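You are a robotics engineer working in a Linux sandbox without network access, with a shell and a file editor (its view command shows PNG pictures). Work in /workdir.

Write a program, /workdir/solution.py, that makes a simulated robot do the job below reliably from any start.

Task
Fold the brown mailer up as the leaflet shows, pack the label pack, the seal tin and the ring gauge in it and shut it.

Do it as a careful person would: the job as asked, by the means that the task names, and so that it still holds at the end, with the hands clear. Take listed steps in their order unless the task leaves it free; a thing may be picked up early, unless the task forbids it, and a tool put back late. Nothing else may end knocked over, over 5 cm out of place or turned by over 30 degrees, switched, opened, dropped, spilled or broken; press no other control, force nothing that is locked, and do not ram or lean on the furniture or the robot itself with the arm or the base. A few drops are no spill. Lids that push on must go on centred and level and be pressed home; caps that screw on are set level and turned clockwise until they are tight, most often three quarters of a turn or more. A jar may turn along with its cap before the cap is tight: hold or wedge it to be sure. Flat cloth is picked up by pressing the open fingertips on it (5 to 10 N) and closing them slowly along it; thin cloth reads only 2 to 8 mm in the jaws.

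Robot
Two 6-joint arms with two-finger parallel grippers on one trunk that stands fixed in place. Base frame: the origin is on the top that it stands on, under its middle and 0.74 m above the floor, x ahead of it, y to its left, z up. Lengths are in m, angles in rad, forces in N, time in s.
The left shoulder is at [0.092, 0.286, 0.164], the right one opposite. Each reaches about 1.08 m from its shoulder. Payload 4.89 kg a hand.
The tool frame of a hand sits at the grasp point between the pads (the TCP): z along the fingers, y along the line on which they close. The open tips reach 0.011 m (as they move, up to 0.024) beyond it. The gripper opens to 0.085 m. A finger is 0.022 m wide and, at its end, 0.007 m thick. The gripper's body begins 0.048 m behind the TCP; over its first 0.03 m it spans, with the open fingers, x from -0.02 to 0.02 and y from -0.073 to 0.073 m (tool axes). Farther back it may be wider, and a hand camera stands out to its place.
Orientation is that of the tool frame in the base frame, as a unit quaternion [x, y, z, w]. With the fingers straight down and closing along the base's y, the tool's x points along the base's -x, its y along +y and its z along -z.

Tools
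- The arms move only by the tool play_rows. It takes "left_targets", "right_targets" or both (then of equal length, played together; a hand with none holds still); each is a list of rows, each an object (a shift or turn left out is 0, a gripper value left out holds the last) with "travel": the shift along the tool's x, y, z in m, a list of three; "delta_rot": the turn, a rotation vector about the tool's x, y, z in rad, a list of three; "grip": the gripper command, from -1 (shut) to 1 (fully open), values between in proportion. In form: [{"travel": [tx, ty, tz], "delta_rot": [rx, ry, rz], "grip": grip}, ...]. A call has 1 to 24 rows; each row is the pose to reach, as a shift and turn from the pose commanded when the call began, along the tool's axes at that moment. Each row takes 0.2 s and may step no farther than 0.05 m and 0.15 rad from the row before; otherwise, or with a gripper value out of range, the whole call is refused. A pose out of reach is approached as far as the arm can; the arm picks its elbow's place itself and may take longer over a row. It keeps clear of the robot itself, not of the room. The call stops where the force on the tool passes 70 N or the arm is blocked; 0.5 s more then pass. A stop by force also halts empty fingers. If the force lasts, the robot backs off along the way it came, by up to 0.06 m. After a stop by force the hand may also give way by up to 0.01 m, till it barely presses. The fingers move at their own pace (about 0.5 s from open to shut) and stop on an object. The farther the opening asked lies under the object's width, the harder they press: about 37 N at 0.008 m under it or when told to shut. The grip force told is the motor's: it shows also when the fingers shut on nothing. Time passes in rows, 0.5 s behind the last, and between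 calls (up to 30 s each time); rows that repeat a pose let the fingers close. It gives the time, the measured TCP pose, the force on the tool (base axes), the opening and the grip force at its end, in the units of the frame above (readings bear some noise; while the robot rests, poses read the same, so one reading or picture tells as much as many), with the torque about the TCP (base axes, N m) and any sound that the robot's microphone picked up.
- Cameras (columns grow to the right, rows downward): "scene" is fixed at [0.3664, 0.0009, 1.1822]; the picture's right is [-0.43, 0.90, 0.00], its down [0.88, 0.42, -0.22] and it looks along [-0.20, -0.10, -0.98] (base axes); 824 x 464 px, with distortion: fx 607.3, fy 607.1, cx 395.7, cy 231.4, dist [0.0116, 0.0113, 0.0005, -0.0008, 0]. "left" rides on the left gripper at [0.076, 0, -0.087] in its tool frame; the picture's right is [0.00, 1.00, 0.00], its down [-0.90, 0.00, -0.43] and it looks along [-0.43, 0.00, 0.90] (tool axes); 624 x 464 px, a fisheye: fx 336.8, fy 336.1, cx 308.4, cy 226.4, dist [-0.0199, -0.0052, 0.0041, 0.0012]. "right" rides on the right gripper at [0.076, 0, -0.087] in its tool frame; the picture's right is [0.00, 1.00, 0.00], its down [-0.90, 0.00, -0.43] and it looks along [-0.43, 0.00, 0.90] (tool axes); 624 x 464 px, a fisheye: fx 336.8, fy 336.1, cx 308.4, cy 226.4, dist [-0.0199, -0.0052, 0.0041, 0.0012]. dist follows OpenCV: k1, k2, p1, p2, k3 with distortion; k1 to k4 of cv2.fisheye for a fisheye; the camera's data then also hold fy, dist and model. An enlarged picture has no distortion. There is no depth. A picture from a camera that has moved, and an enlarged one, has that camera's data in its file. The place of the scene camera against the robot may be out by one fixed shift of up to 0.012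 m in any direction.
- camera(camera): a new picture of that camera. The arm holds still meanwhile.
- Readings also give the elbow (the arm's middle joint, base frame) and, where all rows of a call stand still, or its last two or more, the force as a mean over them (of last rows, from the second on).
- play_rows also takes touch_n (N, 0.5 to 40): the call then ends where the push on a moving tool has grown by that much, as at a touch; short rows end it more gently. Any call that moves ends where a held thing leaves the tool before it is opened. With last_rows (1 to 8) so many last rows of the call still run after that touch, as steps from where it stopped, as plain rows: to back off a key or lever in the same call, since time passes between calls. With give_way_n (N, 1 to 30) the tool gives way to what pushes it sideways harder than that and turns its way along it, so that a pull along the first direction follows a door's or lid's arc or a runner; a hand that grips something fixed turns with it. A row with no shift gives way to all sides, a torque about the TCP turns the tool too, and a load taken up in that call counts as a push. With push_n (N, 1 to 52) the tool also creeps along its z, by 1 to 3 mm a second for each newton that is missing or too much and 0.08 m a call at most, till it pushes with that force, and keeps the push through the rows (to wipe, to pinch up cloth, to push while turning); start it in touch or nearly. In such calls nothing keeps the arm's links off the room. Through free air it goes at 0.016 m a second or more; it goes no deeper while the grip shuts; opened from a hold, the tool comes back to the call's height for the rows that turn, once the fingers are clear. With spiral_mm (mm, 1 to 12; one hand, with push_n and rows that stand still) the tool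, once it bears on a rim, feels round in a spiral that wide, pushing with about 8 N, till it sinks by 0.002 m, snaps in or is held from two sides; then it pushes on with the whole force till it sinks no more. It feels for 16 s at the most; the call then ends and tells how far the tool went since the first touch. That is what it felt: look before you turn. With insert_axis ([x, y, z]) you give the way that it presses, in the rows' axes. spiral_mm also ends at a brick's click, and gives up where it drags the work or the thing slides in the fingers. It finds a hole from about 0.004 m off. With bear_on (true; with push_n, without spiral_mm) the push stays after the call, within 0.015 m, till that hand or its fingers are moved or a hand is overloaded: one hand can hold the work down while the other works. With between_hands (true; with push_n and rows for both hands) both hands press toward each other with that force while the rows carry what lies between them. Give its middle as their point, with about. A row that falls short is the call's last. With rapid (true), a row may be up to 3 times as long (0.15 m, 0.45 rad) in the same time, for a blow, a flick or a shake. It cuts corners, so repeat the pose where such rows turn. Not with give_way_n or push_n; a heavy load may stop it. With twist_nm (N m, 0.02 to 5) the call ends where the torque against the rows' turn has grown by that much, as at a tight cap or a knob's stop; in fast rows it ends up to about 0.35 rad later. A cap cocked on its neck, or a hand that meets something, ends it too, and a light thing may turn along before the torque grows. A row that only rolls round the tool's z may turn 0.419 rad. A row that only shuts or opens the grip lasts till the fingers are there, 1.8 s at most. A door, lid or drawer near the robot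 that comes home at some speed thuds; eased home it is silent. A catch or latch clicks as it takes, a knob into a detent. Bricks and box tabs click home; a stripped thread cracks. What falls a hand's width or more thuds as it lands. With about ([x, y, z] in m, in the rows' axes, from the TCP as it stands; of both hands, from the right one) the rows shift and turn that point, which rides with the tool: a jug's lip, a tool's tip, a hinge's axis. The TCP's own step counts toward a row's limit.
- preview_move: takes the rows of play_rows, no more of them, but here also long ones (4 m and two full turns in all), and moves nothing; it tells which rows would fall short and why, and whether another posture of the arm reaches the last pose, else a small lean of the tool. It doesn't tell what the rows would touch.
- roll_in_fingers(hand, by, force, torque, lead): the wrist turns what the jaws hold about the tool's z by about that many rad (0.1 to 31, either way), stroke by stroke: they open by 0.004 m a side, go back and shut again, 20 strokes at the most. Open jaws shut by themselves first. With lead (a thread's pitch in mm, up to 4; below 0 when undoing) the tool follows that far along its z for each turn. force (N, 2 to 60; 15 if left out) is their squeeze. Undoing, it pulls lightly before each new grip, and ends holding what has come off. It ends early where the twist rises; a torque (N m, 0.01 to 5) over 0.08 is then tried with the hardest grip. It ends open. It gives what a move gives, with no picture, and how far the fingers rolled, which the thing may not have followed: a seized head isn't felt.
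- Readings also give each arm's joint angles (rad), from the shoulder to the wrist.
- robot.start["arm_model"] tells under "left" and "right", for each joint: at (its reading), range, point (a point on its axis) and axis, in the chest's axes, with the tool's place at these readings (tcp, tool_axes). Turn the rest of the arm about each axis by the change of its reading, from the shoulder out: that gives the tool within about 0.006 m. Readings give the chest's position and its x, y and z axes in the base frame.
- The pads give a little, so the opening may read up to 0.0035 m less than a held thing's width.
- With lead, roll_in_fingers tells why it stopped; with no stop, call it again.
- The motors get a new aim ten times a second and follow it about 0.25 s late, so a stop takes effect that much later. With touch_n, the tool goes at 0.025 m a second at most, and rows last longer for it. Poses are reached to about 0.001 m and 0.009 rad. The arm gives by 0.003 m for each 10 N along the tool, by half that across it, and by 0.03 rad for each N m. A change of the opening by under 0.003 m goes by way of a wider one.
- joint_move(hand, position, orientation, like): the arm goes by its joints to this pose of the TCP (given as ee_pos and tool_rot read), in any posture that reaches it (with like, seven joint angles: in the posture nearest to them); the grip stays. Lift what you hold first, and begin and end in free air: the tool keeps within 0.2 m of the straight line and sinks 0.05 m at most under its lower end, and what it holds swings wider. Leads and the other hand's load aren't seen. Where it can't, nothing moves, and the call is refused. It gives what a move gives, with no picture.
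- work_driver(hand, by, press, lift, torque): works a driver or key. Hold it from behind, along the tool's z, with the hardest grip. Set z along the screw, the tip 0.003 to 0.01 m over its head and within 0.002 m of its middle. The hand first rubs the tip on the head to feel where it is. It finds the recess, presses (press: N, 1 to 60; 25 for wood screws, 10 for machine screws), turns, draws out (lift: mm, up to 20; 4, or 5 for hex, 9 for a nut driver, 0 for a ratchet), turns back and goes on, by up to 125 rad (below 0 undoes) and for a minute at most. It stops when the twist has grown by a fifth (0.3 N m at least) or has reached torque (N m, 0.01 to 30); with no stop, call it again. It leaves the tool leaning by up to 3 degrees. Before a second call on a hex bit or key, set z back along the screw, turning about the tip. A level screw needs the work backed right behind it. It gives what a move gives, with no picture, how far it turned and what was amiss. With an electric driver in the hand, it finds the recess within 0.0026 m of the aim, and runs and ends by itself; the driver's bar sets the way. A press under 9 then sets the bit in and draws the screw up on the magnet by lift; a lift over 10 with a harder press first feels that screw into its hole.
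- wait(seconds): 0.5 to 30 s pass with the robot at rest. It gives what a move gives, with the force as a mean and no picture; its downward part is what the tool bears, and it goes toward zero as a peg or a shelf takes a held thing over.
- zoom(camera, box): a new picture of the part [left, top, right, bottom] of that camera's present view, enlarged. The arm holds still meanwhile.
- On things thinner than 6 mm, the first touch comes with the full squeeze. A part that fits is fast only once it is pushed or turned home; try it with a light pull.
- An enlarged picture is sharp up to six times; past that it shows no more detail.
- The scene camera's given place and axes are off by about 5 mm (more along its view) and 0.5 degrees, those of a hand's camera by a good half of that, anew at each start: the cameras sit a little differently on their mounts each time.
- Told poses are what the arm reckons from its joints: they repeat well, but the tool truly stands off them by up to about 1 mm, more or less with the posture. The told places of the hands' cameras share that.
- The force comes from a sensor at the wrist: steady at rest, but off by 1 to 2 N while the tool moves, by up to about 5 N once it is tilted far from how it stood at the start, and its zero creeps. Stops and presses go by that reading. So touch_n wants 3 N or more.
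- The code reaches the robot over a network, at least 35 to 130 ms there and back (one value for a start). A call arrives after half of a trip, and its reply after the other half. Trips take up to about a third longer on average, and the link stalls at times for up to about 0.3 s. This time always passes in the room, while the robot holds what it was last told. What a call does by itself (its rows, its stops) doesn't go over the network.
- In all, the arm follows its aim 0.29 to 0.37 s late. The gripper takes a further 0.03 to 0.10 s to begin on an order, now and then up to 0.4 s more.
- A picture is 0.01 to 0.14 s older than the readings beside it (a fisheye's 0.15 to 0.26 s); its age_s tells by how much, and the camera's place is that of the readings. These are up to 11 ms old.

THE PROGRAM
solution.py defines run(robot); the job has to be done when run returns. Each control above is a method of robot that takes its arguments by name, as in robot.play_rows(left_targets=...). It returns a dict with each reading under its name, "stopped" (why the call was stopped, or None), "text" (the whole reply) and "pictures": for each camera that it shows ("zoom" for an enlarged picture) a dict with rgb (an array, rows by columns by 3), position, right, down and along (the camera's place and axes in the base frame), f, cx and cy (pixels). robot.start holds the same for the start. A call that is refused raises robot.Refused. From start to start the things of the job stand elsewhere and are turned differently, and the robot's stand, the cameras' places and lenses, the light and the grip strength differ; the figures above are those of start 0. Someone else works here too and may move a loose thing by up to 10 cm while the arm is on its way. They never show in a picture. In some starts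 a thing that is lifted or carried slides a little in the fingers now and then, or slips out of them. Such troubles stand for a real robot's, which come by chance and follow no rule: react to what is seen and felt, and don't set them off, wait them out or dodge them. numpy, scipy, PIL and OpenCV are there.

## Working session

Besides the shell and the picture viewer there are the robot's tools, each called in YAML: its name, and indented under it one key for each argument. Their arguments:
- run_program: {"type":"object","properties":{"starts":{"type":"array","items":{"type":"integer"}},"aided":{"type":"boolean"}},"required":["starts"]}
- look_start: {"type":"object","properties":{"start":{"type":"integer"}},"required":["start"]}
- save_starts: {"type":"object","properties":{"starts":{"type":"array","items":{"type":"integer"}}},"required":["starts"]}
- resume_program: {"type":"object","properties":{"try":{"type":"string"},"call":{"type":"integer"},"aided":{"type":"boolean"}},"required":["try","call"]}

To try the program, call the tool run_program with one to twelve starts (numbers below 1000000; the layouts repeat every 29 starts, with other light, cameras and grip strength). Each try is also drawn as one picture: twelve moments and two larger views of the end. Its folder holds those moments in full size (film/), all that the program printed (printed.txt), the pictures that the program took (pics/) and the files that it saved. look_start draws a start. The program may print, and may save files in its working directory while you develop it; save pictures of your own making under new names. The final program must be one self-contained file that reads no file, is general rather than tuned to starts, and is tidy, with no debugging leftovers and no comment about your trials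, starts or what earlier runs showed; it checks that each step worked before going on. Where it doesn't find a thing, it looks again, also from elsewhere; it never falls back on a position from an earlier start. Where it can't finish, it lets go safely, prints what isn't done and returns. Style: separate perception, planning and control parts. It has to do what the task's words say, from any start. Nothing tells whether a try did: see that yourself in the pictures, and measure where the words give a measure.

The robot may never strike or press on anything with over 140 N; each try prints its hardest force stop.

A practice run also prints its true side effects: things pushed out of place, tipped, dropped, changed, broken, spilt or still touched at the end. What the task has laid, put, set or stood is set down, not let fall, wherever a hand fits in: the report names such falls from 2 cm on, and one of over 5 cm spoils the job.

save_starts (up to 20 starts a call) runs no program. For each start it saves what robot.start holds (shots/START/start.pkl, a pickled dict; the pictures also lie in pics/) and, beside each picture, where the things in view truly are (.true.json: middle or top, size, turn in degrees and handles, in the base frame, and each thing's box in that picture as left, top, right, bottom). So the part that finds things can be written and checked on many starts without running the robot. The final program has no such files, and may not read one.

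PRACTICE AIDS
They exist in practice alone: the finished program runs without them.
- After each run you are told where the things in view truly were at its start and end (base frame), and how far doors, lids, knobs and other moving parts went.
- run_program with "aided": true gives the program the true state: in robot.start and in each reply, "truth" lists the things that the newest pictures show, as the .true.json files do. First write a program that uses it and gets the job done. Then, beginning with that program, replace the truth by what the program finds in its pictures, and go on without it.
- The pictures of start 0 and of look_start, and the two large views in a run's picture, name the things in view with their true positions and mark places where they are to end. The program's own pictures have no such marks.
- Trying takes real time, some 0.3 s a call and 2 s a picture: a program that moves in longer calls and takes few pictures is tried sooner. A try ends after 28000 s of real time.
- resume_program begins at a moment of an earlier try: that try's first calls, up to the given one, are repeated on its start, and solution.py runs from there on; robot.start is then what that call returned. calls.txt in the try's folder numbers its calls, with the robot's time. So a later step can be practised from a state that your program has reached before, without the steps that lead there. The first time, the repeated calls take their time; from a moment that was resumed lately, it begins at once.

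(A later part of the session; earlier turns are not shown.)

```bash
cd /workdir; sed -n 330,650p src/e_job.py
```

```text
                    [on_face(135, 40, 110), on_face(115, 50, 125), on_face(100, 60, 150), on_face(84, 70, 180, 14)],
                    10, 10)
        world.angles[crease] = rest_angle(OVERFOLD)

    def overfold_front(self, worker):
        world, crease = self.world, 'front wall'
        start, spot = world.angles[crease], (20 * world.sign(worker), -110)
        self.hold_side(OTHER[worker], world.sweep(crease, (start, OVERFOLD)))
        self.stroke(worker, push_key(world, crease, start - 4, spot, 12),
                    [push_key(world, crease, a, spot) for a in np.linspace(start, 137, 8)],
                    [push_key(world, crease, a, spot, gap)
                     for a, gap in ((135, 0), (118, 0), (100, 0), (82, 0), (78, 12))], 10, 10)
        world.angles[crease] = rest_angle(OVERFOLD)

    def slide(self, hand):
        """Slide the mailer by its front wall to the place of work."""
        world = self.world
        self.holds(OTHER[hand], 'side')
        poses = plan_pinch(hand, 'front wall', [world, world.imagine(self.place)], (30, 45), bool(self.holding))
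        self.pinch(hand, poses)
        self.let_go()
        self.arms.move(hand, [shifted(poses[1], 0.5 * UP)], 70, stay=1)
        world.box = self.place
        self.unpinch(hand)

    def fold_ear(self, worker, end):
        """The push ends low on the ear, where it bends the ear's wall out least."""
        world, y = self.world, 1 if end == 'back' else -1
        self.hold_side(OTHER[worker], [world])
        self.overfold(worker, f'{world.side(worker)} {end} ear',
                      lambda angle: (131 * world.sign(worker), y * np.interp(angle, (40, 90), (80, 69))), 154, 6,
                      (84, 91) if end == 'back' else ())

    def start_side(self, hand, tilt=56):
        """Start the crease of the far side wall by tipping the box sideways on it."""
        world, arms = self.world, self.arms
        self.holds(hand, None)
        crease, tilts = f'{world.side(OTHER[hand])} outer wall', np.linspace(0, tilt, 6)
        upright = world.imagine(self.place, {'front wall': 89})
        first, *poses = plan_pinch(hand, 'front wall', [world] + [upright.tipped(crease, a) for a in tilts],
                                   (-45, -30, 30, 45), False)
        poses = [shifted(at, UP * a / 18) for at, a in zip(poses, tilts)]
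        self.pinch(hand, [first, *poses])
        world.box = self.place
        self.lead(hand, poses)
        arms.wait(4); self.log('tipped', world.opening[hand])
        self.lead(hand, poses[-2::-1])
        world.angles.update({'front wall': 86, crease: rest_angle(tilt) - 4})
        self.unpinch(hand)

    def roll_side(self, worker):
        """Roll a side wall over its ears, while the other hand keeps the back wall upright."""
        world, arms, holder = self.world, self.arms, OTHER[worker]
        upright = world.imagine(angles={'back wall': 91, 'lid': 0, 'tuck flap': 0})
        keys = roll_keys(upright, world.side(worker))
        poses = plan_stroke(upright, worker, keys, False, [95])[1]
        held, found = plan_pinch(holder, 'tuck flap', [upright.passing(worker, poses), world], (0, 20, 40))
        self.pinch(holder, [found, held], 76)
        arms.move(holder, [between(found, held, 0.5), held], 40, stay=1)
        world.angles.update(upright.angles); self.log('upright')
        arms.travel(worker, poses[0], keys[0].opening)
        stops = [(at, key.opening) for at, key in zip(poses, keys)]
        arms.move(worker, stops[1:-5], 45); self.log('rolling')
        self.pinching.add(worker)
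        arms.move(worker, stops[-5:], 30, stay=1); self.log('rolled')
        world.angles.update(keys[-1].angles)
        self.drive_home(worker)
        self.unpinch(holder)

    def drive_home(self, hand):
        """Squeeze a rolled wall, which brings its tabs over the slots, and press it down till both click."""
        world, arms = self.world, self.arms
        arms.grip(hand, 0); self.log('pinch', world.opening[hand])
        if world.opening[hand] > 13:
            arms.nudge(hand, 5 * UP, 8, stay=2); self.log('up', world.opening[hand])
        if not 7 < world.opening[hand] < 13:
            raise Failed('the side wall is not rolled over')
        self.rolled.add(hand)
        for newtons, most in ((20, 20), (30, 10), (38, 8), (46, 8), (54, 8)):
            if arms.clicks >= 2 or arms.press(hand, -UP, newtons, np.zeros(3), most) is None:
                break
            self.log('down')
        self.unpinch(hand)

    def seat_side(self, hand):
        """Take a wall that is rolled but not locked once more."""
        keys = roll_keys(self.world, self.world.side(hand))[-1:]
        at = plan_stroke(self.world, hand, keys, with_other=False)[1][0]
        self.straddle(hand, [at], 30)
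        self.drive_home(hand)

    def fold_wing(self, worker):
        world, holder = self.world, OTHER[worker]
        self.pinch(holder, plan_pinch(holder, 'tuck flap', [world], (30, 45)), 60)
        self.overfold(worker, f'{world.side(worker)} lid wing', lambda _: (126 * world.sign(worker), 186), 152, 8)
        self.unpinch(holder)

    def fold_tuck(self, hand):
        """Crease the tuck flap only so far that it will still press on the front wall and keep the lid shut."""
        world, arms = self.world, self.arms
        folds = np.linspace(world.angles['tuck flap'], 104, 9)
        poses = plan_pinch(hand, 'tuck flap', world.sweep('tuck flap', folds), (20, 40), False)
        self.hold_rim(OTHER[hand], poses)
        self.pinch(hand, poses, 50)
        arms.move(hand, poses[1:], 60)
        arms.wait(8); self.log('tucked')
        arms.move(hand, [at for at, fold in zip(poses, folds) if fold > 60][::-1], 60)
        world.angles['tuck flap'] = 60
        self.unpinch(hand)
        self.let_go()

    def shut(self, hand):
        world, arms = self.world, self.arms
        keys = shut_keys(world, world.sign(hand))
        poses = plan_stroke(world, hand, keys, with_other=False)[1]
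        self.hold_rim(OTHER[hand], poses)
        arms.travel(hand, shifted(poses[0], -30 * poses[0][:3, 2]), keys[0].opening)
        stops = [(at, key.opening) for at, key in zip(poses, keys)]
        arms.move(hand, stops[:2], 30, stay=1); self.log('astride')
        arms.move(hand, stops[2:5], 30, stay=1); self.log('36')
        arms.move(hand, stops[5:8], 30, stay=1); self.log('swung')
        arms.move(hand, stops[8:11], 30); self.log('entered')
        arms.move(hand, stops[11:], 30, stay=1); self.log('home')
        arms.wait(15)
        world.angles.update({'lid': 90, 'tuck flap': 90})
        arms.nudge(hand, 40 * UP, 40)
        self.let_go()

    def press_lid(self, hand):
        world = self.world
        keys = [push_key(world, 'lid', angle, (0, 190), gap) for angle, gap in ((74, 12), (78, 0), (86, 0), (93, 0))]
        self.stroke(hand, keys[0], keys[1:], keys[:1], 20)

    def is_shut(self):
        for hand in HANDS:
            with contextlib.suppress(Failed):
                middle = apply(self.world.box, (0, -20, 70))
                return self.eyes.sees_shut(self.view(hand, middle, 68 * MIRROR[hand][1], 20, 320, 180))
        return False

    # ---- carrying ----

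    def choose(self, planner, name, *more):
        """The best plan of either hand for moving a thing; the other arm is swung aside if it has to be."""
        world = self.world
        self.withdraw_all()
        options = [(planner(world, hand, name, *more), None) for hand in HANDS]
        if min(plan.cost for plan, _ in options) > 8:
            options += [(planner(world.passing(OTHER[hand], [at]), hand, name, *more), at)
                        for hand in HANDS for at in swung_aside(OTHER[hand])]
        plan, aside = min(options, key=lambda option: option[0].cost + 2 * (option[1] is not None))
        if np.isinf(plan.cost):
            raise Blocked(f'no hand can move the {name}')
        if aside is not None:
            self.arms.travel(OTHER[plan.hand], aside)
        return plan

    def approach(self, name, targets):
        """Bring a hand over a thing, and make sure from there that it still lies where it did."""
        world, arms = self.world, self.arms
        carry = self.choose(plan_carry, name, targets)
        for _ in range(4):
            lay = world.things[name]
            self.go(carry.hand, shifted(carry.pick, 45 * UP), pick_opening(name))
            if not self.eyes.locate(self.eyes.shoot(carry.hand), name):
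                self.search(name, lay[:3, 3])
                carry = self.choose(plan_carry, name, targets)
            elif apart(lay, world.things[name])[0] < 10 and apart(lay, world.things[name])[1] < 0.15:
                return carry._replace(pick=world.things[name] @ np.linalg.inv(lay) @ carry.pick)
            else:
                carry = plan_carry(world, carry.hand, name, targets)
                if carry.cost > 12:
                    carry = self.choose(plan_carry, name, targets)
        raise Failed(f'the {name} does not stay where it is seen')

    def set_down(self, hand, name, at, grasp):
        world, arms = self.world, self.arms
        self.go(hand, above(at, 55))
        arms.move(hand, [above(at, 25), shifted(at, 9 * UP)], 50, stay=2)
        unloaded = arms.force(hand)
        arms.move(hand, [shifted(at, UP)], 12, stay=2)
        self.log('felt', arms.press(hand, -UP, 2.5, unloaded, 20))
        del world.loads[hand]
        world.things[name] = at @ np.linalg.inv(grasp)
        self.fallen.discard(name)
        arms.grip(hand, pick_opening(name))
        arms.move(hand, [shifted(at, 15 * UP), above(at, 55)], 70)

    def carry(self, name, targets):
        """Take a thing to one of the targets, and see where it has come to lie."""
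        world, arms = self.world, self.arms
        if name not in world.things:
            self.search(name)
        _, hand, pick, place, grasp = self.approach(name, targets)
        arms.move(hand, [shifted(pick, 45 * UP), pick], 60, stay=1)
        arms.grip(hand, 0); self.log('grip', hand, world.opening[hand])
        if abs(world.opening[hand] - SIZES[name][1]) > 4:
            arms.grip(hand, pick_opening(name))
            raise Failed(f'the fingers missed the {name}')
        rise, spheres = 60 if world.is_packed(name) else 30, thing_spheres(name)
        world.loads[hand] = np.column_stack([apply(np.linalg.inv(grasp), spheres[:, :3]), spheres[:, 3]])
        del world.things[name]
        try:
            arms.move(hand, [above(pick, rise)], 80)
            self.set_down(hand, name, place, grasp)
        except Slipped as trouble:
            print(trouble)
            del world.loads[hand]
            self.fallen.add(name)
            return self.search(name, arms.pose(hand)[:3, 3])
        except Failed:
            if hand in world.loads:
                self.set_down(hand, name, pick, grasp)
            raise
        if not self.eyes.locate(self.eyes.shoot(hand), name):
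            self.search(name, place[:3, 3])

    def put_aside(self, name, places):
        """Take a thing to a free spot; if no hand can grasp it where it lies, push it into the open."""
        try:
            self.carry(name, free_spots(self.world, name, places))
        except Blocked:
            self.search(name, self.world.things[name][:3, 3])
            _, hand, poses = self.choose(plan_shove, name)
            self.go(hand, poses[0], 0)
            self.arms.move(hand, poses[1:], 25)
            self.search(name, poses[-1][:3, 3])

    # ---- the whole ----

    def achieve(self, what, is_done, step, hands, creases=(), tries=4):
        """Try a step, with each of the hands in turn, till a look shows that it has worked."""
        for hand in (hands * tries)[:tries]:
            if is_done():
                return
            try:
                step(hand)
            except Failed as trouble:
                print(f'{what}: {trouble}')
                self.back_off()
            self.look(*creases)
        if not is_done():
            raise Failed(f'{what} did not work')

    def fold(self, crease, least, step, hands, also=()):
        self.achieve(f'folding the {crease}', lambda: self.world.angles[crease] > least, step, hands, (crease, *also))

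    def clear_way(self, places):
        for name in in_the_way(self.world, places):
            self.achieve(f'moving the {name} aside',
                         lambda: name in self.world.things and name not in in_the_way(self.world, places),
                         lambda _: self.put_aside(name, places), HANDS)

    def is_in_place(self):
        distance, angle = apart(self.world.box, self.place)
        return distance < 18 and angle < 0.08 and self.world.box[0, 3] < self.world.table_edge - 17

    def centre(self, hands):
        self.achieve('sliding the mailer', self.is_in_place, self.slide, hands)

    def fold_ears(self, hands, ends):
        for hand, end in itertools.product(hands, ends):
            self.fold(f'{self.world.side(hand)} {end} ear', 80, lambda _: self.fold_ear(hand, end), (hand,),
                      [f'{end} wall'])

    def lock_side(self, hand):
        world, self.arms.clicks = self.world, 0
        outer, top, inner = family(f'{world.side(hand)} outer wall')

        def is_rolled():
            return hand in self.rolled and world.angles[outer] > 80
        self.fold(outer, 14, self.start_side, (OTHER[hand],), ['front wall', 'back wall'])
        self.achieve(f'locking the {outer}', lambda: is_rolled() and self.arms.clicks >= 2,
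                     lambda _: self.seat_side(hand) if is_rolled() else self.roll_side(hand), (hand,),
                     [outer, 'back wall', 'lid'])
        ears = f'{world.side(hand)} front ear', f'{world.side(hand)} back ear'
        world.angles.update({outer: 90, top: 81, inner: 99, **dict.fromkeys(ears, 90)})
        world.locked.update((outer, top, inner, *ears))

    def raise_walls(self):
        world = self.world
        first, self.place = plan_places(world); print('  places', first[:2, 3], self.place[:2, 3])
        self.clear_way([world.box, first, self.place])
        hands = HANDS if world.box[1, 3] < 0 else HANDS[::-1]
        self.fold('front wall', 45, self.start_front, hands)
        hands = HANDS if first[1, 3] < 0 else HANDS[::-1]
        self.fold('back wall', 14, lambda hand: self.start_back(hand, first), hands, ['front wall'])
        hands = (OTHER[self.holding.hand], self.holding.hand) if self.holding else hands
        self.fold('back wall', 72, self.overfold_back, hands)
        self.centre(hands)
        self.fold('front wall', 76, self.overfold_front, hands)
        self.fold_ears(hands, ['back', 'front'])
        self.let_go()
        self.look('front wall', 'back wall')
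        for hand in hands:
            self.lock_side(hand)
        self.centre(hands)

    def pack(self, name, layer):
        """The things go into one pile in the middle, where neither the wings nor the tuck flap come."""
        world = self.world

        def is_done():
            return world.is_packed(name) and name not in self.fallen and all(abs(
                apply(np.linalg.inv(world.box), world.things[name][:3, 3])[:2] - (0, 3)) < (16, 8 + 8 * bool(layer)))

        def step(_):
            try:
                self.carry(name, world.box @ pose([turn(UP, 90), turn(UP, 270)], (0, 3, CARD + layer * THING_HEIGHT)))
            except Blocked:  # no grasp suits both places, so the thing goes to a handier one first
                self.put_aside(name, [world.box] * 2)
        self.achieve(f'packing the {name}', is_done, step, HANDS, tries=6)

    def close(self):
        world = self.world
        for hand in HANDS:
            self.fold(f'{world.side(hand)} lid wing', 83, self.fold_wing, (hand,), ['lid'])
        self.fold('tuck flap', 48, self.fold_tuck, HANDS[::-1], ['lid'])
        self.achieve('shutting the lid', lambda: world.angles['lid'] > 74 and self.is_shut(),
                     lambda hand: self.press_lid(hand) if world.angles['lid'] > 74 else self.shut(hand),
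                     HANDS[::-1], ['lid', 'tuck flap'])
```

```bash
cd /workdir; cat src/b_perception.py
```

```text
# ======================================================================================
# Perception
# ======================================================================================

# Colours are told by two ratios that hardly change with shade: warmth, log(R / B), and greenness, log(G / sqrt(R B)).
TINTS = np.array([(1, -0.5), (0, 1), (-1, -0.5)], np.float32)
TABLE_TINT = (-0.30, 0.12)
CARD_WARMTH = 0.29  # halfway between the card and the floor of the room
IS_CARD, IS_TABLE, IS_BLUE, IS_RED, IS_GREY, IS_EDGE = range(6)


def soft(value):
    """From 0 to 1 as the value goes from -1 to 1."""
    return np.clip(0.5 + value / 2, 0, 1)


def grid(*axes):
    return np.stack(np.meshgrid(*axes, indexing='ij'), -1).reshape(-1, len(axes))


def robot_spheres(world):
    """Both arms and the mast as spheres in the base frame."""
    spheres, capsules = [], [(MAST[0][0], MAST[1][0], MAST[2])]
    for hand in HANDS:
        starts, ends, radii = arm_capsules(arm_points(hand, world.joints[hand]))
        capsules.append((starts[0, :8], ends[0, :8], radii[:8] + 6))
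        own = hand_spheres(world.opening[hand])
        spheres.append([*SHOULDER[:2] * MIRROR[hand][:2], 10, 78])
        spheres.append(np.column_stack([apply(tool_poses(hand, world.joints[hand])[0], own[:, :3]), own[:, 3] + 2]))
    for starts, ends, radii in capsules:
        for start, end, radius in zip(starts, ends, radii):
            spheres.append(np.linspace((*start, radius), (*end, radius), int(np.linalg.norm(end - start) / 20) + 2))
    return np.vstack(spheres)


class View:
    """A picture from a hand's fisheye camera."""

    def __init__(self, hand, picture, world):
        axes = np.stack([picture[name] for name in ('right', 'down', 'along')], 1)
        self.hand = hand
        self.told = self.camera = pose(Rotation.from_matrix(axes).as_matrix(), 1000 * np.array(picture['position']))
        self.focal, self.centre = np.array([picture['f'], picture['fy']]), np.array([picture['cx'], picture['cy']])
        self.bend = [*picture['dist'][::-1], 1]
        self.size = np.array(picture['rgb'].shape[1::-1])
        self.depth = self.free_depth(robot_spheres(world))
        self.kinds = self.layers = None

    def free_depth(self, spheres):
        """For each block of 4 x 4 pixels, how far the camera sees before the robot is in the way."""
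        columns, rows = (np.arange(1.5, extent, 4) for extent in self.size)
        flat = (grid(rows, columns)[:, ::-1] - self.centre) / self.focal
        radius, angles = np.linalg.norm(flat, axis=1), np.linspace(0, 1.4, 60)
        angle = np.interp(radius, angles * np.polyval(self.bend, angles ** 2), angles)
        rays = np.column_stack([flat * (np.sin(angle) / np.maximum(radius, 1e-6))[:, None], np.cos(angle)])
        depth = np.where((angle < 1.05) & (flat[:, 1] < 0.54), 1e4, 0).astype(np.float32)  # corners and palm
        for centre, size in zip(apply(np.linalg.inv(self.told), spheres[:, :3]), spheres[:, 3]):
            distance = np.linalg.norm(centre)
            if distance > size + 25:
                hit = rays @ centre > np.sqrt(distance ** 2 - size ** 2)
                depth[hit] = np.minimum(depth[hit], distance - size)
        return cv2.erode(depth.reshape(len(rows), len(columns)), np.ones((3, 3)), borderValue=0)

    def balance(self, rgb, cast):
        """Take the camera's colour cast off, and grade how much each pixel looks like each kind of surface."""
        warmth, green = np.moveaxis(np.log(rgb) @ TINTS - cast.astype(np.float32), -1, 0)
        red, blue = soft((-0.12 - green) / 0.08) * soft(warmth / 0.1), soft((-warmth / 2 - green - 0.17) / 0.08)
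        slopes = [cv2.Sobel(np.log(rgb), -1, *order) / 8 for order in ((1, 0), (0, 1))]
        slope = np.hypot(*slopes).max(-1)
        self.kinds = np.stack([
            soft((warmth - CARD_WARMTH) / 0.08) * (1 - red),
            soft((-0.15 - warmth) / 0.08) * soft((green - 0.05) / 0.04),
            blue, red, soft((0.19 - abs(warmth - 0.03)) / 0.08) * soft((0.07 - abs(green)) / 0.04),
            slope / (slope + 0.06)], -1).astype(np.float16)
        # Red less blue mixes linearly across a blurred edge, and is positive only on card.
        redness = rgb[..., 0] - np.exp(CARD_WARMTH + cast[0]) * rgb[..., 2]
        self.layers = np.stack([redness, rgb.mean(-1), self.kinds[..., IS_CARD]], -1).astype(np.float32)

    def project(self, points, camera=None):
        camera = self.camera if camera is None else camera
        local = (points - camera[:3, 3]) @ camera[:3, :3]
        radius = np.maximum(np.hypot(local[..., 0], local[..., 1]), 1e-6)
        angle = np.minimum(np.arctan2(radius, local[..., 2]), 1.4)
        return self.centre + self.focal * local[..., :2] * (angle * np.polyval(self.bend, angle ** 2) / radius)[..., None]

    def find(self, points):
        """The row and column of each point, and whether it is in view past the robot."""
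        column, row = np.moveaxis(np.clip(self.project(points), 0, self.size - 1).round().astype(int), -1, 0)
        return row, column, self.depth[row // 4, column // 4] > np.linalg.norm(points - self.camera[:3, 3], axis=-1)

    def edge_evidence(self, edges, reach):
        """For each edge and each shift across it by up to reach pixels: how much the picture looks like that edge."""
        shifts = np.arange(-reach - 3, reach + 4)
        spots = (edges.pixel[:, None] + shifts[:, None] * edges.across[:, None]).astype(np.float32)
        along = (edges.across[:, None, ::-1] * (1, -1)).astype(np.float32)
        profile = sum(cv2.remap(self.layers, spots + step * along, None, cv2.INTER_LINEAR,
                                borderMode=cv2.BORDER_REPLICATE) for step in (-1.5, 0, 1.5)) / 3
        redness, light, card = np.moveaxis(profile, -1, 0)
        level = light[:, 2:-4] + light[:, 4:-2]
        outline = np.maximum(redness[:, 2:-4] - redness[:, 4:-2], 0) / level * (1 - card[:, 6:])
        inner = abs(light[:, 2:-4] - light[:, 4:-2]) / level
        step = np.where(edges.outline[:, None], outline, inner) * card[:, :-6]
        return step / (step + np.where(edges.outline, 0.025, 0.08)[:, None])


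# ---- what the card should look like ----

def blank_rim():
    """Points along the panels' outlines, without the thumb notch and the tabs: panel number, place, normal."""
    rim = []
    for number, (name, panel) in enumerate(PANELS.items()):
        for start, end, normal in zip(panel.outline, np.roll(panel.outline, -1, 0), EDGES[name][0]):
            count = max(1, round(np.linalg.norm(end - start) / 6))
            for x, y in np.linspace(start, end, 2 * count + 1)[1::2]:
                if not (abs(x) < 14 and y < -120 or abs(x) > 230 and 17 < abs(y) < 42):
                    rim.append((number, (x, y, 0), (*normal, 0)))
    return [np.array(column) for column in zip(*rim)]


RIM_PANEL, RIM_PLACE, RIM_NORMAL = blank_rim()
# Edges in a view: on which panel and where, their pixels and outward directions there,
# and whether they stand against the background (outline) or against other card.
Edges = namedtuple('Edges', 'panel place pixel across outline')


def placed_panels(box, angles):
    return box @ np.array(list(panel_frames(angles).values()))


def on_panels(frames, panel, place):
    return np.einsum('nij,nj->ni', frames[panel, :3, :3], place) + frames[panel, :3, 3]


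def card_depth(frames, eye, points):
    """How far from the eye the ray through each point first meets the card."""
    shares = np.full(len(points), np.inf)
    for back, (normals, offsets) in zip(np.linalg.inv(frames), EDGES.values()):
        start, ray = apply(back, eye), (points - eye) @ back[:3, :3].T
        for face in (0, CARD):
            share = (face - start[2]) / np.where(ray[:, 2] == 0, 1e-9, ray[:, 2])
            inside = ((start[:2] + share[:, None] * ray[:, :2]) @ normals.T < offsets).all(1) & (share > 0)
            shares = np.where(inside, np.minimum(shares, share), shares)
    return shares * np.linalg.norm(points - eye, axis=1)


def visible_edges(view, frames, panels=PANELS):
    """The edges of these panels that should show in a view."""
    chosen = np.isin(RIM_PANEL, [number for number, name in enumerate(PANELS) if name in panels])
    panel, place, eye = RIM_PANEL[chosen], RIM_PLACE[chosen], view.camera[:3, 3]
    out, face = np.einsum('nij,nj->ni', frames[panel, :3, :3], RIM_NORMAL[chosen]), frames[panel, :3, 2]
    ray = on_panels(frames, panel, place + UP * CARD / 2) - eye
    across = np.cross(ray, np.cross(out, face))
    across *= np.sign((across * out).sum(1))[:, None] / np.linalg.norm(across, axis=1)[:, None]
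    place = place + np.outer((across * face).sum(1) > 0, UP * CARD)
    points = on_panels(frames, panel, place)
    depths = card_depth(frames, eye, np.vstack([points - across, points + 4 * across]))
    before, beyond = depths.reshape(2, -1) - np.linalg.norm(points - eye, axis=1)
    shows = (before > -12) & (beyond > 10) & view.find(points)[2] & view.find(points + 4 * across)[2]
    pixel = view.project(points)
    along = view.project(points + np.cross(out, face)) - pixel
    normal = along[:, ::-1] * (1, -1) / np.linalg.norm(along, axis=1)[:, None]
    normal *= np.sign((normal * (view.project(points + across) - pixel)).sum(1))[:, None]
    return Edges(*(column[shows] for column in (panel, place, pixel, normal, np.isinf(beyond))))


def match_edges(view, edges, reach):
    """The pixel near each edge where the picture shows it best, and how well."""
    evidence = view.edge_evidence(edges, reach + 1)
    shifts = np.arange(-reach, reach + 1)
    before, here, after = evidence[:, :-2], evidence[:, 1:-1], evidence[:, 2:]
    peaks = here * ((here >= before) & (here >= after))
    best = np.arange(len(peaks)), (peaks * (1 - 0.4 * (shifts / reach) ** 2)).argmax(1)
    fine = (after - before)[best] / 2 / np.maximum((2 * here - before - after)[best], 1e-6)
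    return edges.pixel + (shifts[best[1]] + np.clip(fine, -0.5, 0.5))[:, None] * edges.across, peaks[best]


def robust_step(misses, weights, state, spread, scale):
    """One Gauss-Newton step that ignores outliers, for a state that is expected within spread of zero."""
    here = misses(state)
    slopes = np.column_stack([(misses(state + 0.01 * unit) - here) / 0.01 for unit in np.eye(len(state))])
    step = np.zeros(len(state))
    for _ in range(6):
        trust = weights / (1 + ((here + slopes @ step) / scale) ** 2) ** 2
        step = -np.linalg.solve(slopes.T * trust @ slopes + np.diag(spread ** -2.0),
                                slopes.T * trust @ here + state / spread ** 2)
    return state + step


# Probes are points in an object's frame, each with a kind of surface that should (weight > 0) or should not be there.
Probes = namedtuple('Probes', 'points kind weight')


def join_probes(*groups):
    """Probes from groups of (points, kind, weight of the whole group)."""
    return Probes(np.vstack([points for points, _, _ in groups]),
                  np.concatenate([[kind] * len(points) for points, kind, _ in groups]).astype(int),
                  np.concatenate([[weight / max(len(points), 1)] * len(points) for points, _, weight in groups]))


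def probe_scores(view, probes, frames):
    """For each frame of the object, how well the probes fit (-1 to 1), and the share of them that is in view."""
    results = []
    for part in np.array_split(frames, 1 + len(frames) * len(probes.points) // 50000):
        row, column, seen = view.find(probes.points @ part[:, :3, :3].transpose(0, 2, 1) + part[:, None, :3, 3])
        fit = (2 * view.kinds[row, column, probes.kind].astype(np.float32) - 1) * seen
        results.append(np.stack([fit @ probes.weight, seen @ abs(probes.weight)]))
    return np.concatenate(results, 1) / abs(probes.weight).sum()


def frames_around(frame, reach, step, turn_reach=0, turn_step=1):
    shifts = np.arange(-reach, reach + 0.01, step)
    places = np.pad(grid(shifts, shifts), ((0, 0), (0, 1))) + frame[:3, 3]
    spins = np.array([turn(UP, yaw) @ frame[:3, :3] for yaw in np.arange(-turn_reach, turn_reach + 0.01, turn_step)])
    return pose(spins[:, None], places).reshape(-1, 4, 4)


def box_probes(view, box, angles, margin):
    """Card inside the mailer's outline and none outside it, each by a margin."""
    frames, eye = placed_panels(box, angles), view.camera[:3, 3]
    inside, outside = (on_panels(frames, RIM_PANEL, RIM_PLACE + way * margin * RIM_NORMAL) for way in (-1, 1))
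    free = np.flatnonzero(np.isinf(card_depth(frames, eye, outside)))[::max(1, int(margin / 3))]
    back = np.linalg.inv(box)
    return join_probes((apply(back, inside[free]), IS_CARD, 1), (apply(back, outside[free]), IS_CARD, -1))


# ---- what the things should look like ----

def thing_rim(name, inset, height=THING_HEIGHT):
    """Points round a thing, inside its outline by inset."""
    length, width = SIZES[name]
    if length == width:
        flat = np.exp(1j * np.radians(np.arange(0, 360, 12))) * (width / 2 - inset)
    else:
        corners = np.array(rectangle(-1, 1, -1, 1)) * (length / 2 - inset, width / 2 - inset) @ (1, 1j)
        flat = np.concatenate([np.linspace(a, b, 10)[1:-1] for a, b in zip(corners, np.roll(corners, -1))])
    return np.column_stack([flat.real, flat.imag, np.full(len(flat), height)])


def thing_probes(name, eye, margin):
    """A thing's own colour just inside its outline as seen from the eye (in its frame), and not just outside it."""
    top, foot = thing_rim(name, -margin), thing_rim(name, -margin, 0)
    near = ((top - thing_rim(name, 0)) * (eye - top)).sum(1) > 0
    outside = np.where(near[:, None], foot, top)
    if name == 'label pack':
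        inside = np.vstack([thing_rim(name, 2), thing_rim(name, 2, 3)[near]])
        return join_probes((inside, IS_BLUE, 1), (outside, IS_BLUE, -1))
    if name == 'seal tin':
        return join_probes((thing_rim(name, 1.8), IS_RED, 1), (outside, IS_RED, -1))
    band = np.vstack([thing_rim(name, 3), thing_rim(name, 8)])
    return join_probes((band, IS_GREY, 1), (top, IS_GREY, -0.7), (thing_rim(name, 5.7), IS_EDGE, -0.8),
                       (thing_rim(name, 0), IS_EDGE, 0.6), (thing_rim(name, 11.5), IS_EDGE, 0.5))


class Eyes:
    """Measures in the pictures of the hands' cameras and enters the results in the world."""

    def __init__(self, robot, arms, world):
        self.robot, self.arms, self.world = robot, arms, world
        self.casts, self.mounts = {}, {hand: np.eye(4) for hand in HANDS}

    def shoot(self, hand):
        self.arms.wait(0.5)
        return self.develop(hand, self.arms.note(self.robot.camera(camera=hand))['pictures'][hand])

    def develop(self, hand, picture):
        """A camera's first picture, which shows much of the table, tells its colour cast."""
        view = View(hand, picture, self.world)
        rgb = cv2.GaussianBlur(picture['rgb'].astype(np.float32), (0, 0), 0.7) + 4
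        if hand not in self.casts:
            row, column, seen = view.find(grid(np.arange(0, 260, 10), np.arange(-600, 600, 10), [0]))
            tints = np.log(rgb[row[seen], column[seen]]) @ TINTS
            self.casts[hand] = np.median(tints[tints[:, 0] < np.percentile(tints[:, 0], 50)], 0) - TABLE_TINT
        view.camera = view.told @ self.mounts[hand]
        view.balance(rgb, self.casts[hand])
        return view

    def find_table_edge(self, views):
        """The table's front edge runs along y; it is where the table's colour ends."""
        xs, ys = np.arange(150, 760, 2), np.arange(-520, 521, 10)
        votes = np.zeros(len(xs))
        for view in views:
            row, column, seen = view.find(grid(xs, ys, [0]))
            kinds = view.kinds[row, column].astype(float)
            votes += (seen * (2 * kinds[:, IS_TABLE] + kinds[:, IS_CARD] - 1)).reshape(len(xs), -1).sum(1)
        self.world.table_edge = float(xs[np.cumsum(votes).argmax()])

    def scan_box(self, views, frames, margin):
        """The frames for the mailer, the most likely first."""
        world = self.world
        probes = [box_probes(view, frames[len(frames) // 2], world.angles, margin) for view in views]
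        return frames[np.argsort(-sum(probe_scores(*pair, frames)[0] for pair in zip(views, probes)))]

    def search_box(self, views, around, reach, turn_reach):
        rough = self.scan_box(views, frames_around(around, reach, 16, turn_reach, 8), 16)
        near = np.concatenate([frames_around(frame, 12, 4, 6, 2) for frame in rough[:4]])
        self.world.box = self.scan_box(views, near, 6)[0]

    def fit_box(self, views, spreads, with_mounts=False):
        """Fit the mailer's place and its creases' angles, each expected within a spread, to the edges in the views;
        if asked, also how the cameras sit. Returns the share of the outline that is found where it should be."""
        world, creases = self.world, list(spreads)
        box, angles, mounts = world.box, dict(world.angles), dict(self.mounts)
        spread = np.array([20, 20, 10, *spreads.values()] + [1.8, 1.8, 4, 0.18, 0.18, 0.18] * 2 * with_mounts)

        def model(state):
            bent = {**angles, **{name: angles[name] + change for name, change in zip(creases, state[3:])}}
            moves = state[-12:].reshape(2, 6) if with_mounts else np.zeros((2, 6))
            return box @ flat_pose(*state[:3]), bent, {
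                hand: mounts[hand] @ pose(turn(move[3:], 1), move[:3]) for hand, move in zip(HANDS, moves)}

        def misses(state):
            place, bent, cameras = model(state)
            frames = placed_panels(place, bent)
            return np.concatenate([
                ((view.project(on_panels(frames, edges.panel, edges.place), view.told @ cameras[view.hand]) - pixel)
                 * edges.across).sum(1) for view, edges, pixel, _ in matches])
        state = np.zeros(len(spread))
        for reach, scale in ((10, 8), (8, 5), (6, 4), (4, 3), (3, 2), (3, 2)):
            frames = placed_panels(world.box, world.angles)
            shown = [(view, visible_edges(view, frames)) for view in views]
            matches = [(view, edges, *match_edges(view, edges, reach)) for view, edges in shown if len(edges.panel)]
            if not matches:
                return 0.0
            outline = np.concatenate([edges.outline for _, edges, _, _ in matches])
            quality = np.concatenate([match[3] for match in matches])
            state = robust_step(misses, quality ** 2 * np.where(outline, 0.5, 0.2), state, spread, scale)
            world.box, world.angles, self.mounts = model(state)
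            for view in views:
                view.camera = view.told @ self.mounts[view.hand]
        return ((abs(misses(state)) < 2) & (quality > 0.35))[outline].sum() / max(outline.sum(), 40)

    def find_mailer(self, views):
        self.search_box(views, flat_pose(220, 0, 0), 320, 180)
        return self.fit_box(views, {}) > 0.4

    def calibrate(self, views):
        return self.fit_box(views, {}, True) > 0.7

    def scan_crease(self, views, crease):
        """Find the angle at which the edges of a flap show best; the expected one is preferred.
        A side wall is tried both flat and rolled over."""
        world, names = self.world, family(crease)[:3 if 'outer' in crease else 1]
        options = np.arange(-6, 118, 3.0)[:, None]
        if 'outer' in crease:
            options = [(fold, 0.45 * roll, 0.55 * roll) for fold in range(0, 91, 5) for roll in (0, 110, 145, 180)]
        expected = np.array([world.angles[name] for name in names])

        def score(angles):
            frames = placed_panels(world.box, {**world.angles, **dict(zip(names, angles))})
            shown = [(view, visible_edges(view, frames, family(crease))) for view in views]
            return (sum((view.edge_evidence(edges, 2).max(1) - 0.35).sum() for view, edges in shown if len(edges.panel))
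                    - min(((angles - expected) ** 2).mean() / 36, 6))
        world.angles.update(zip(names, max([expected, *options], key=score)))

    def track(self, views, creases):
        """Follow the mailer and the creases that have just been worked; search if they are not where expected."""
        world = self.world
        creases = [name for name in creases if name not in world.locked]
        spreads = {name: 12 if name in creases else 2.5 for name in PANELS
                   if PANELS[name].parent and 'top' not in name and name not in world.locked}
        expected, results = (world.box, world.angles), []
        for reach, turn_reach in ((0, 0), (16, 8), (128, 48)):
            world.box, world.angles = expected[0], dict(expected[1])
            if reach:
                self.search_box(views, world.box, reach, turn_reach)
            for crease in creases:
                self.scan_crease(views, crease)
            results.append((self.fit_box(views, spreads), world.box, world.angles))
            if results[-1][0] > 0.8:
                break
        self.share, box, angles = max(results, key=lambda result: result[0])
        world.box, world.angles = (box, angles) if self.share > 0.5 else expected
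        return self.share > 0.72

    def sees_shut(self, view):
        """Whether a low view shows no card just above the far rim, where a lid that is ajar would stand out."""
        world, eye = self.world, view.camera[:3, 3]
        far = -np.sign(apply(np.linalg.inv(world.box), eye)[0])
        row, column, seen = view.find(apply(world.box, grid([82 * far], np.arange(-50, -25, 3), [81])))
        self.last = view.kinds[row, column, IS_CARD]
        return seen.all() and view.kinds[row, column, IS_CARD].mean() < 0.4

    def resting(self, name, places):
        """The places, each at the height at which the thing would lie there: on the table, in the box, on the pile."""
        world, places = self.world, places * (1, 1, 0)
        heights = CARD * (abs(apply(np.linalg.inv(world.box), places)) < (90, 56, 1)).all(1)
        for other in itertools.takewhile(name.__ne__, SIZES):
            if other in world.things:
                over = (abs(apply(np.linalg.inv(world.things[other]), places)[:, :2]) < np.array(SIZES[other]) / 2).all(1)
                heights = np.maximum(heights, over * (world.things[other][2, 3] + THING_HEIGHT))
        return places + np.outer(heights, UP)

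    def thing_scores(self, view, name, frames, margin):
        """How well a thing would fit the view at each of some frames that lie close together."""
        world, eye, frame = self.world, view.camera[:3, 3], frames[len(frames) // 2]
        probes = thing_probes(name, apply(np.linalg.inv(frame), eye), margin)
        points = apply(frame, probes.points)
        shows = card_depth(placed_panels(world.box, world.angles), eye, points) > np.linalg.norm(points - eye, axis=1) - 8
        if not shows.any():
            return np.zeros(len(frames))
        return probe_scores(view, Probes(*(column[shows] for column in probes)), frames)[0] * np.sqrt(shows.mean())

    def spot_thing(self, views, name, places):
        """Look for a thing at these places; enter it in the world and return its score if it is there."""
        is_round, found = SIZES[name][0] == SIZES[name][1], []
        spins = np.array([turn(UP, yaw) for yaw in range(0, 180, 180 if is_round else 20)])
        frames = pose(spins[:, None], self.resting(name, places)).reshape(-1, 4, 4)
        rough = Probes(*(column[::2] for column in thing_probes(name, 1e4 * UP, 9)))
        for view in views:
            scores = probe_scores(view, rough, frames)[0]
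            for _ in range(3):
                frame = frames[scores.argmax()]
                scores[np.linalg.norm(frames[:, :3, 3] - frame[:3, 3], axis=1) < 20] = -1
                for margin, search in ((5, (12, 2, 12, 3)), (3, (3, 1, 3, 1))):
                    near = frames_around(frame, *search[:2 if is_round else 4])
                    frame = near[self.thing_scores(view, name, near, margin).argmax()]
                found.append((sorted(self.thing_scores(each, name, frame[None], 4)[0] for each in views), frame))
        scores, frame = max(found, key=lambda candidate: sum(candidate[0][-3:]))
        self.last = scores
        if scores[-1] > 0.45:
            self.world.things[name] = frame
        return scores[-1] > 0.45

    def find_things(self, views, names):
        places = grid(np.arange(-60, min(self.world.table_edge, 520), 7), np.arange(-720, 720, 7), [0])
        for name in names:
            self.spot_thing(views, name, places)

    def locate(self, view, name):
        """Measure a thing from close by."""
        return self.spot_thing([view], name, frames_around(self.world.things[name], 120, 4)[:, :3, 3])
```

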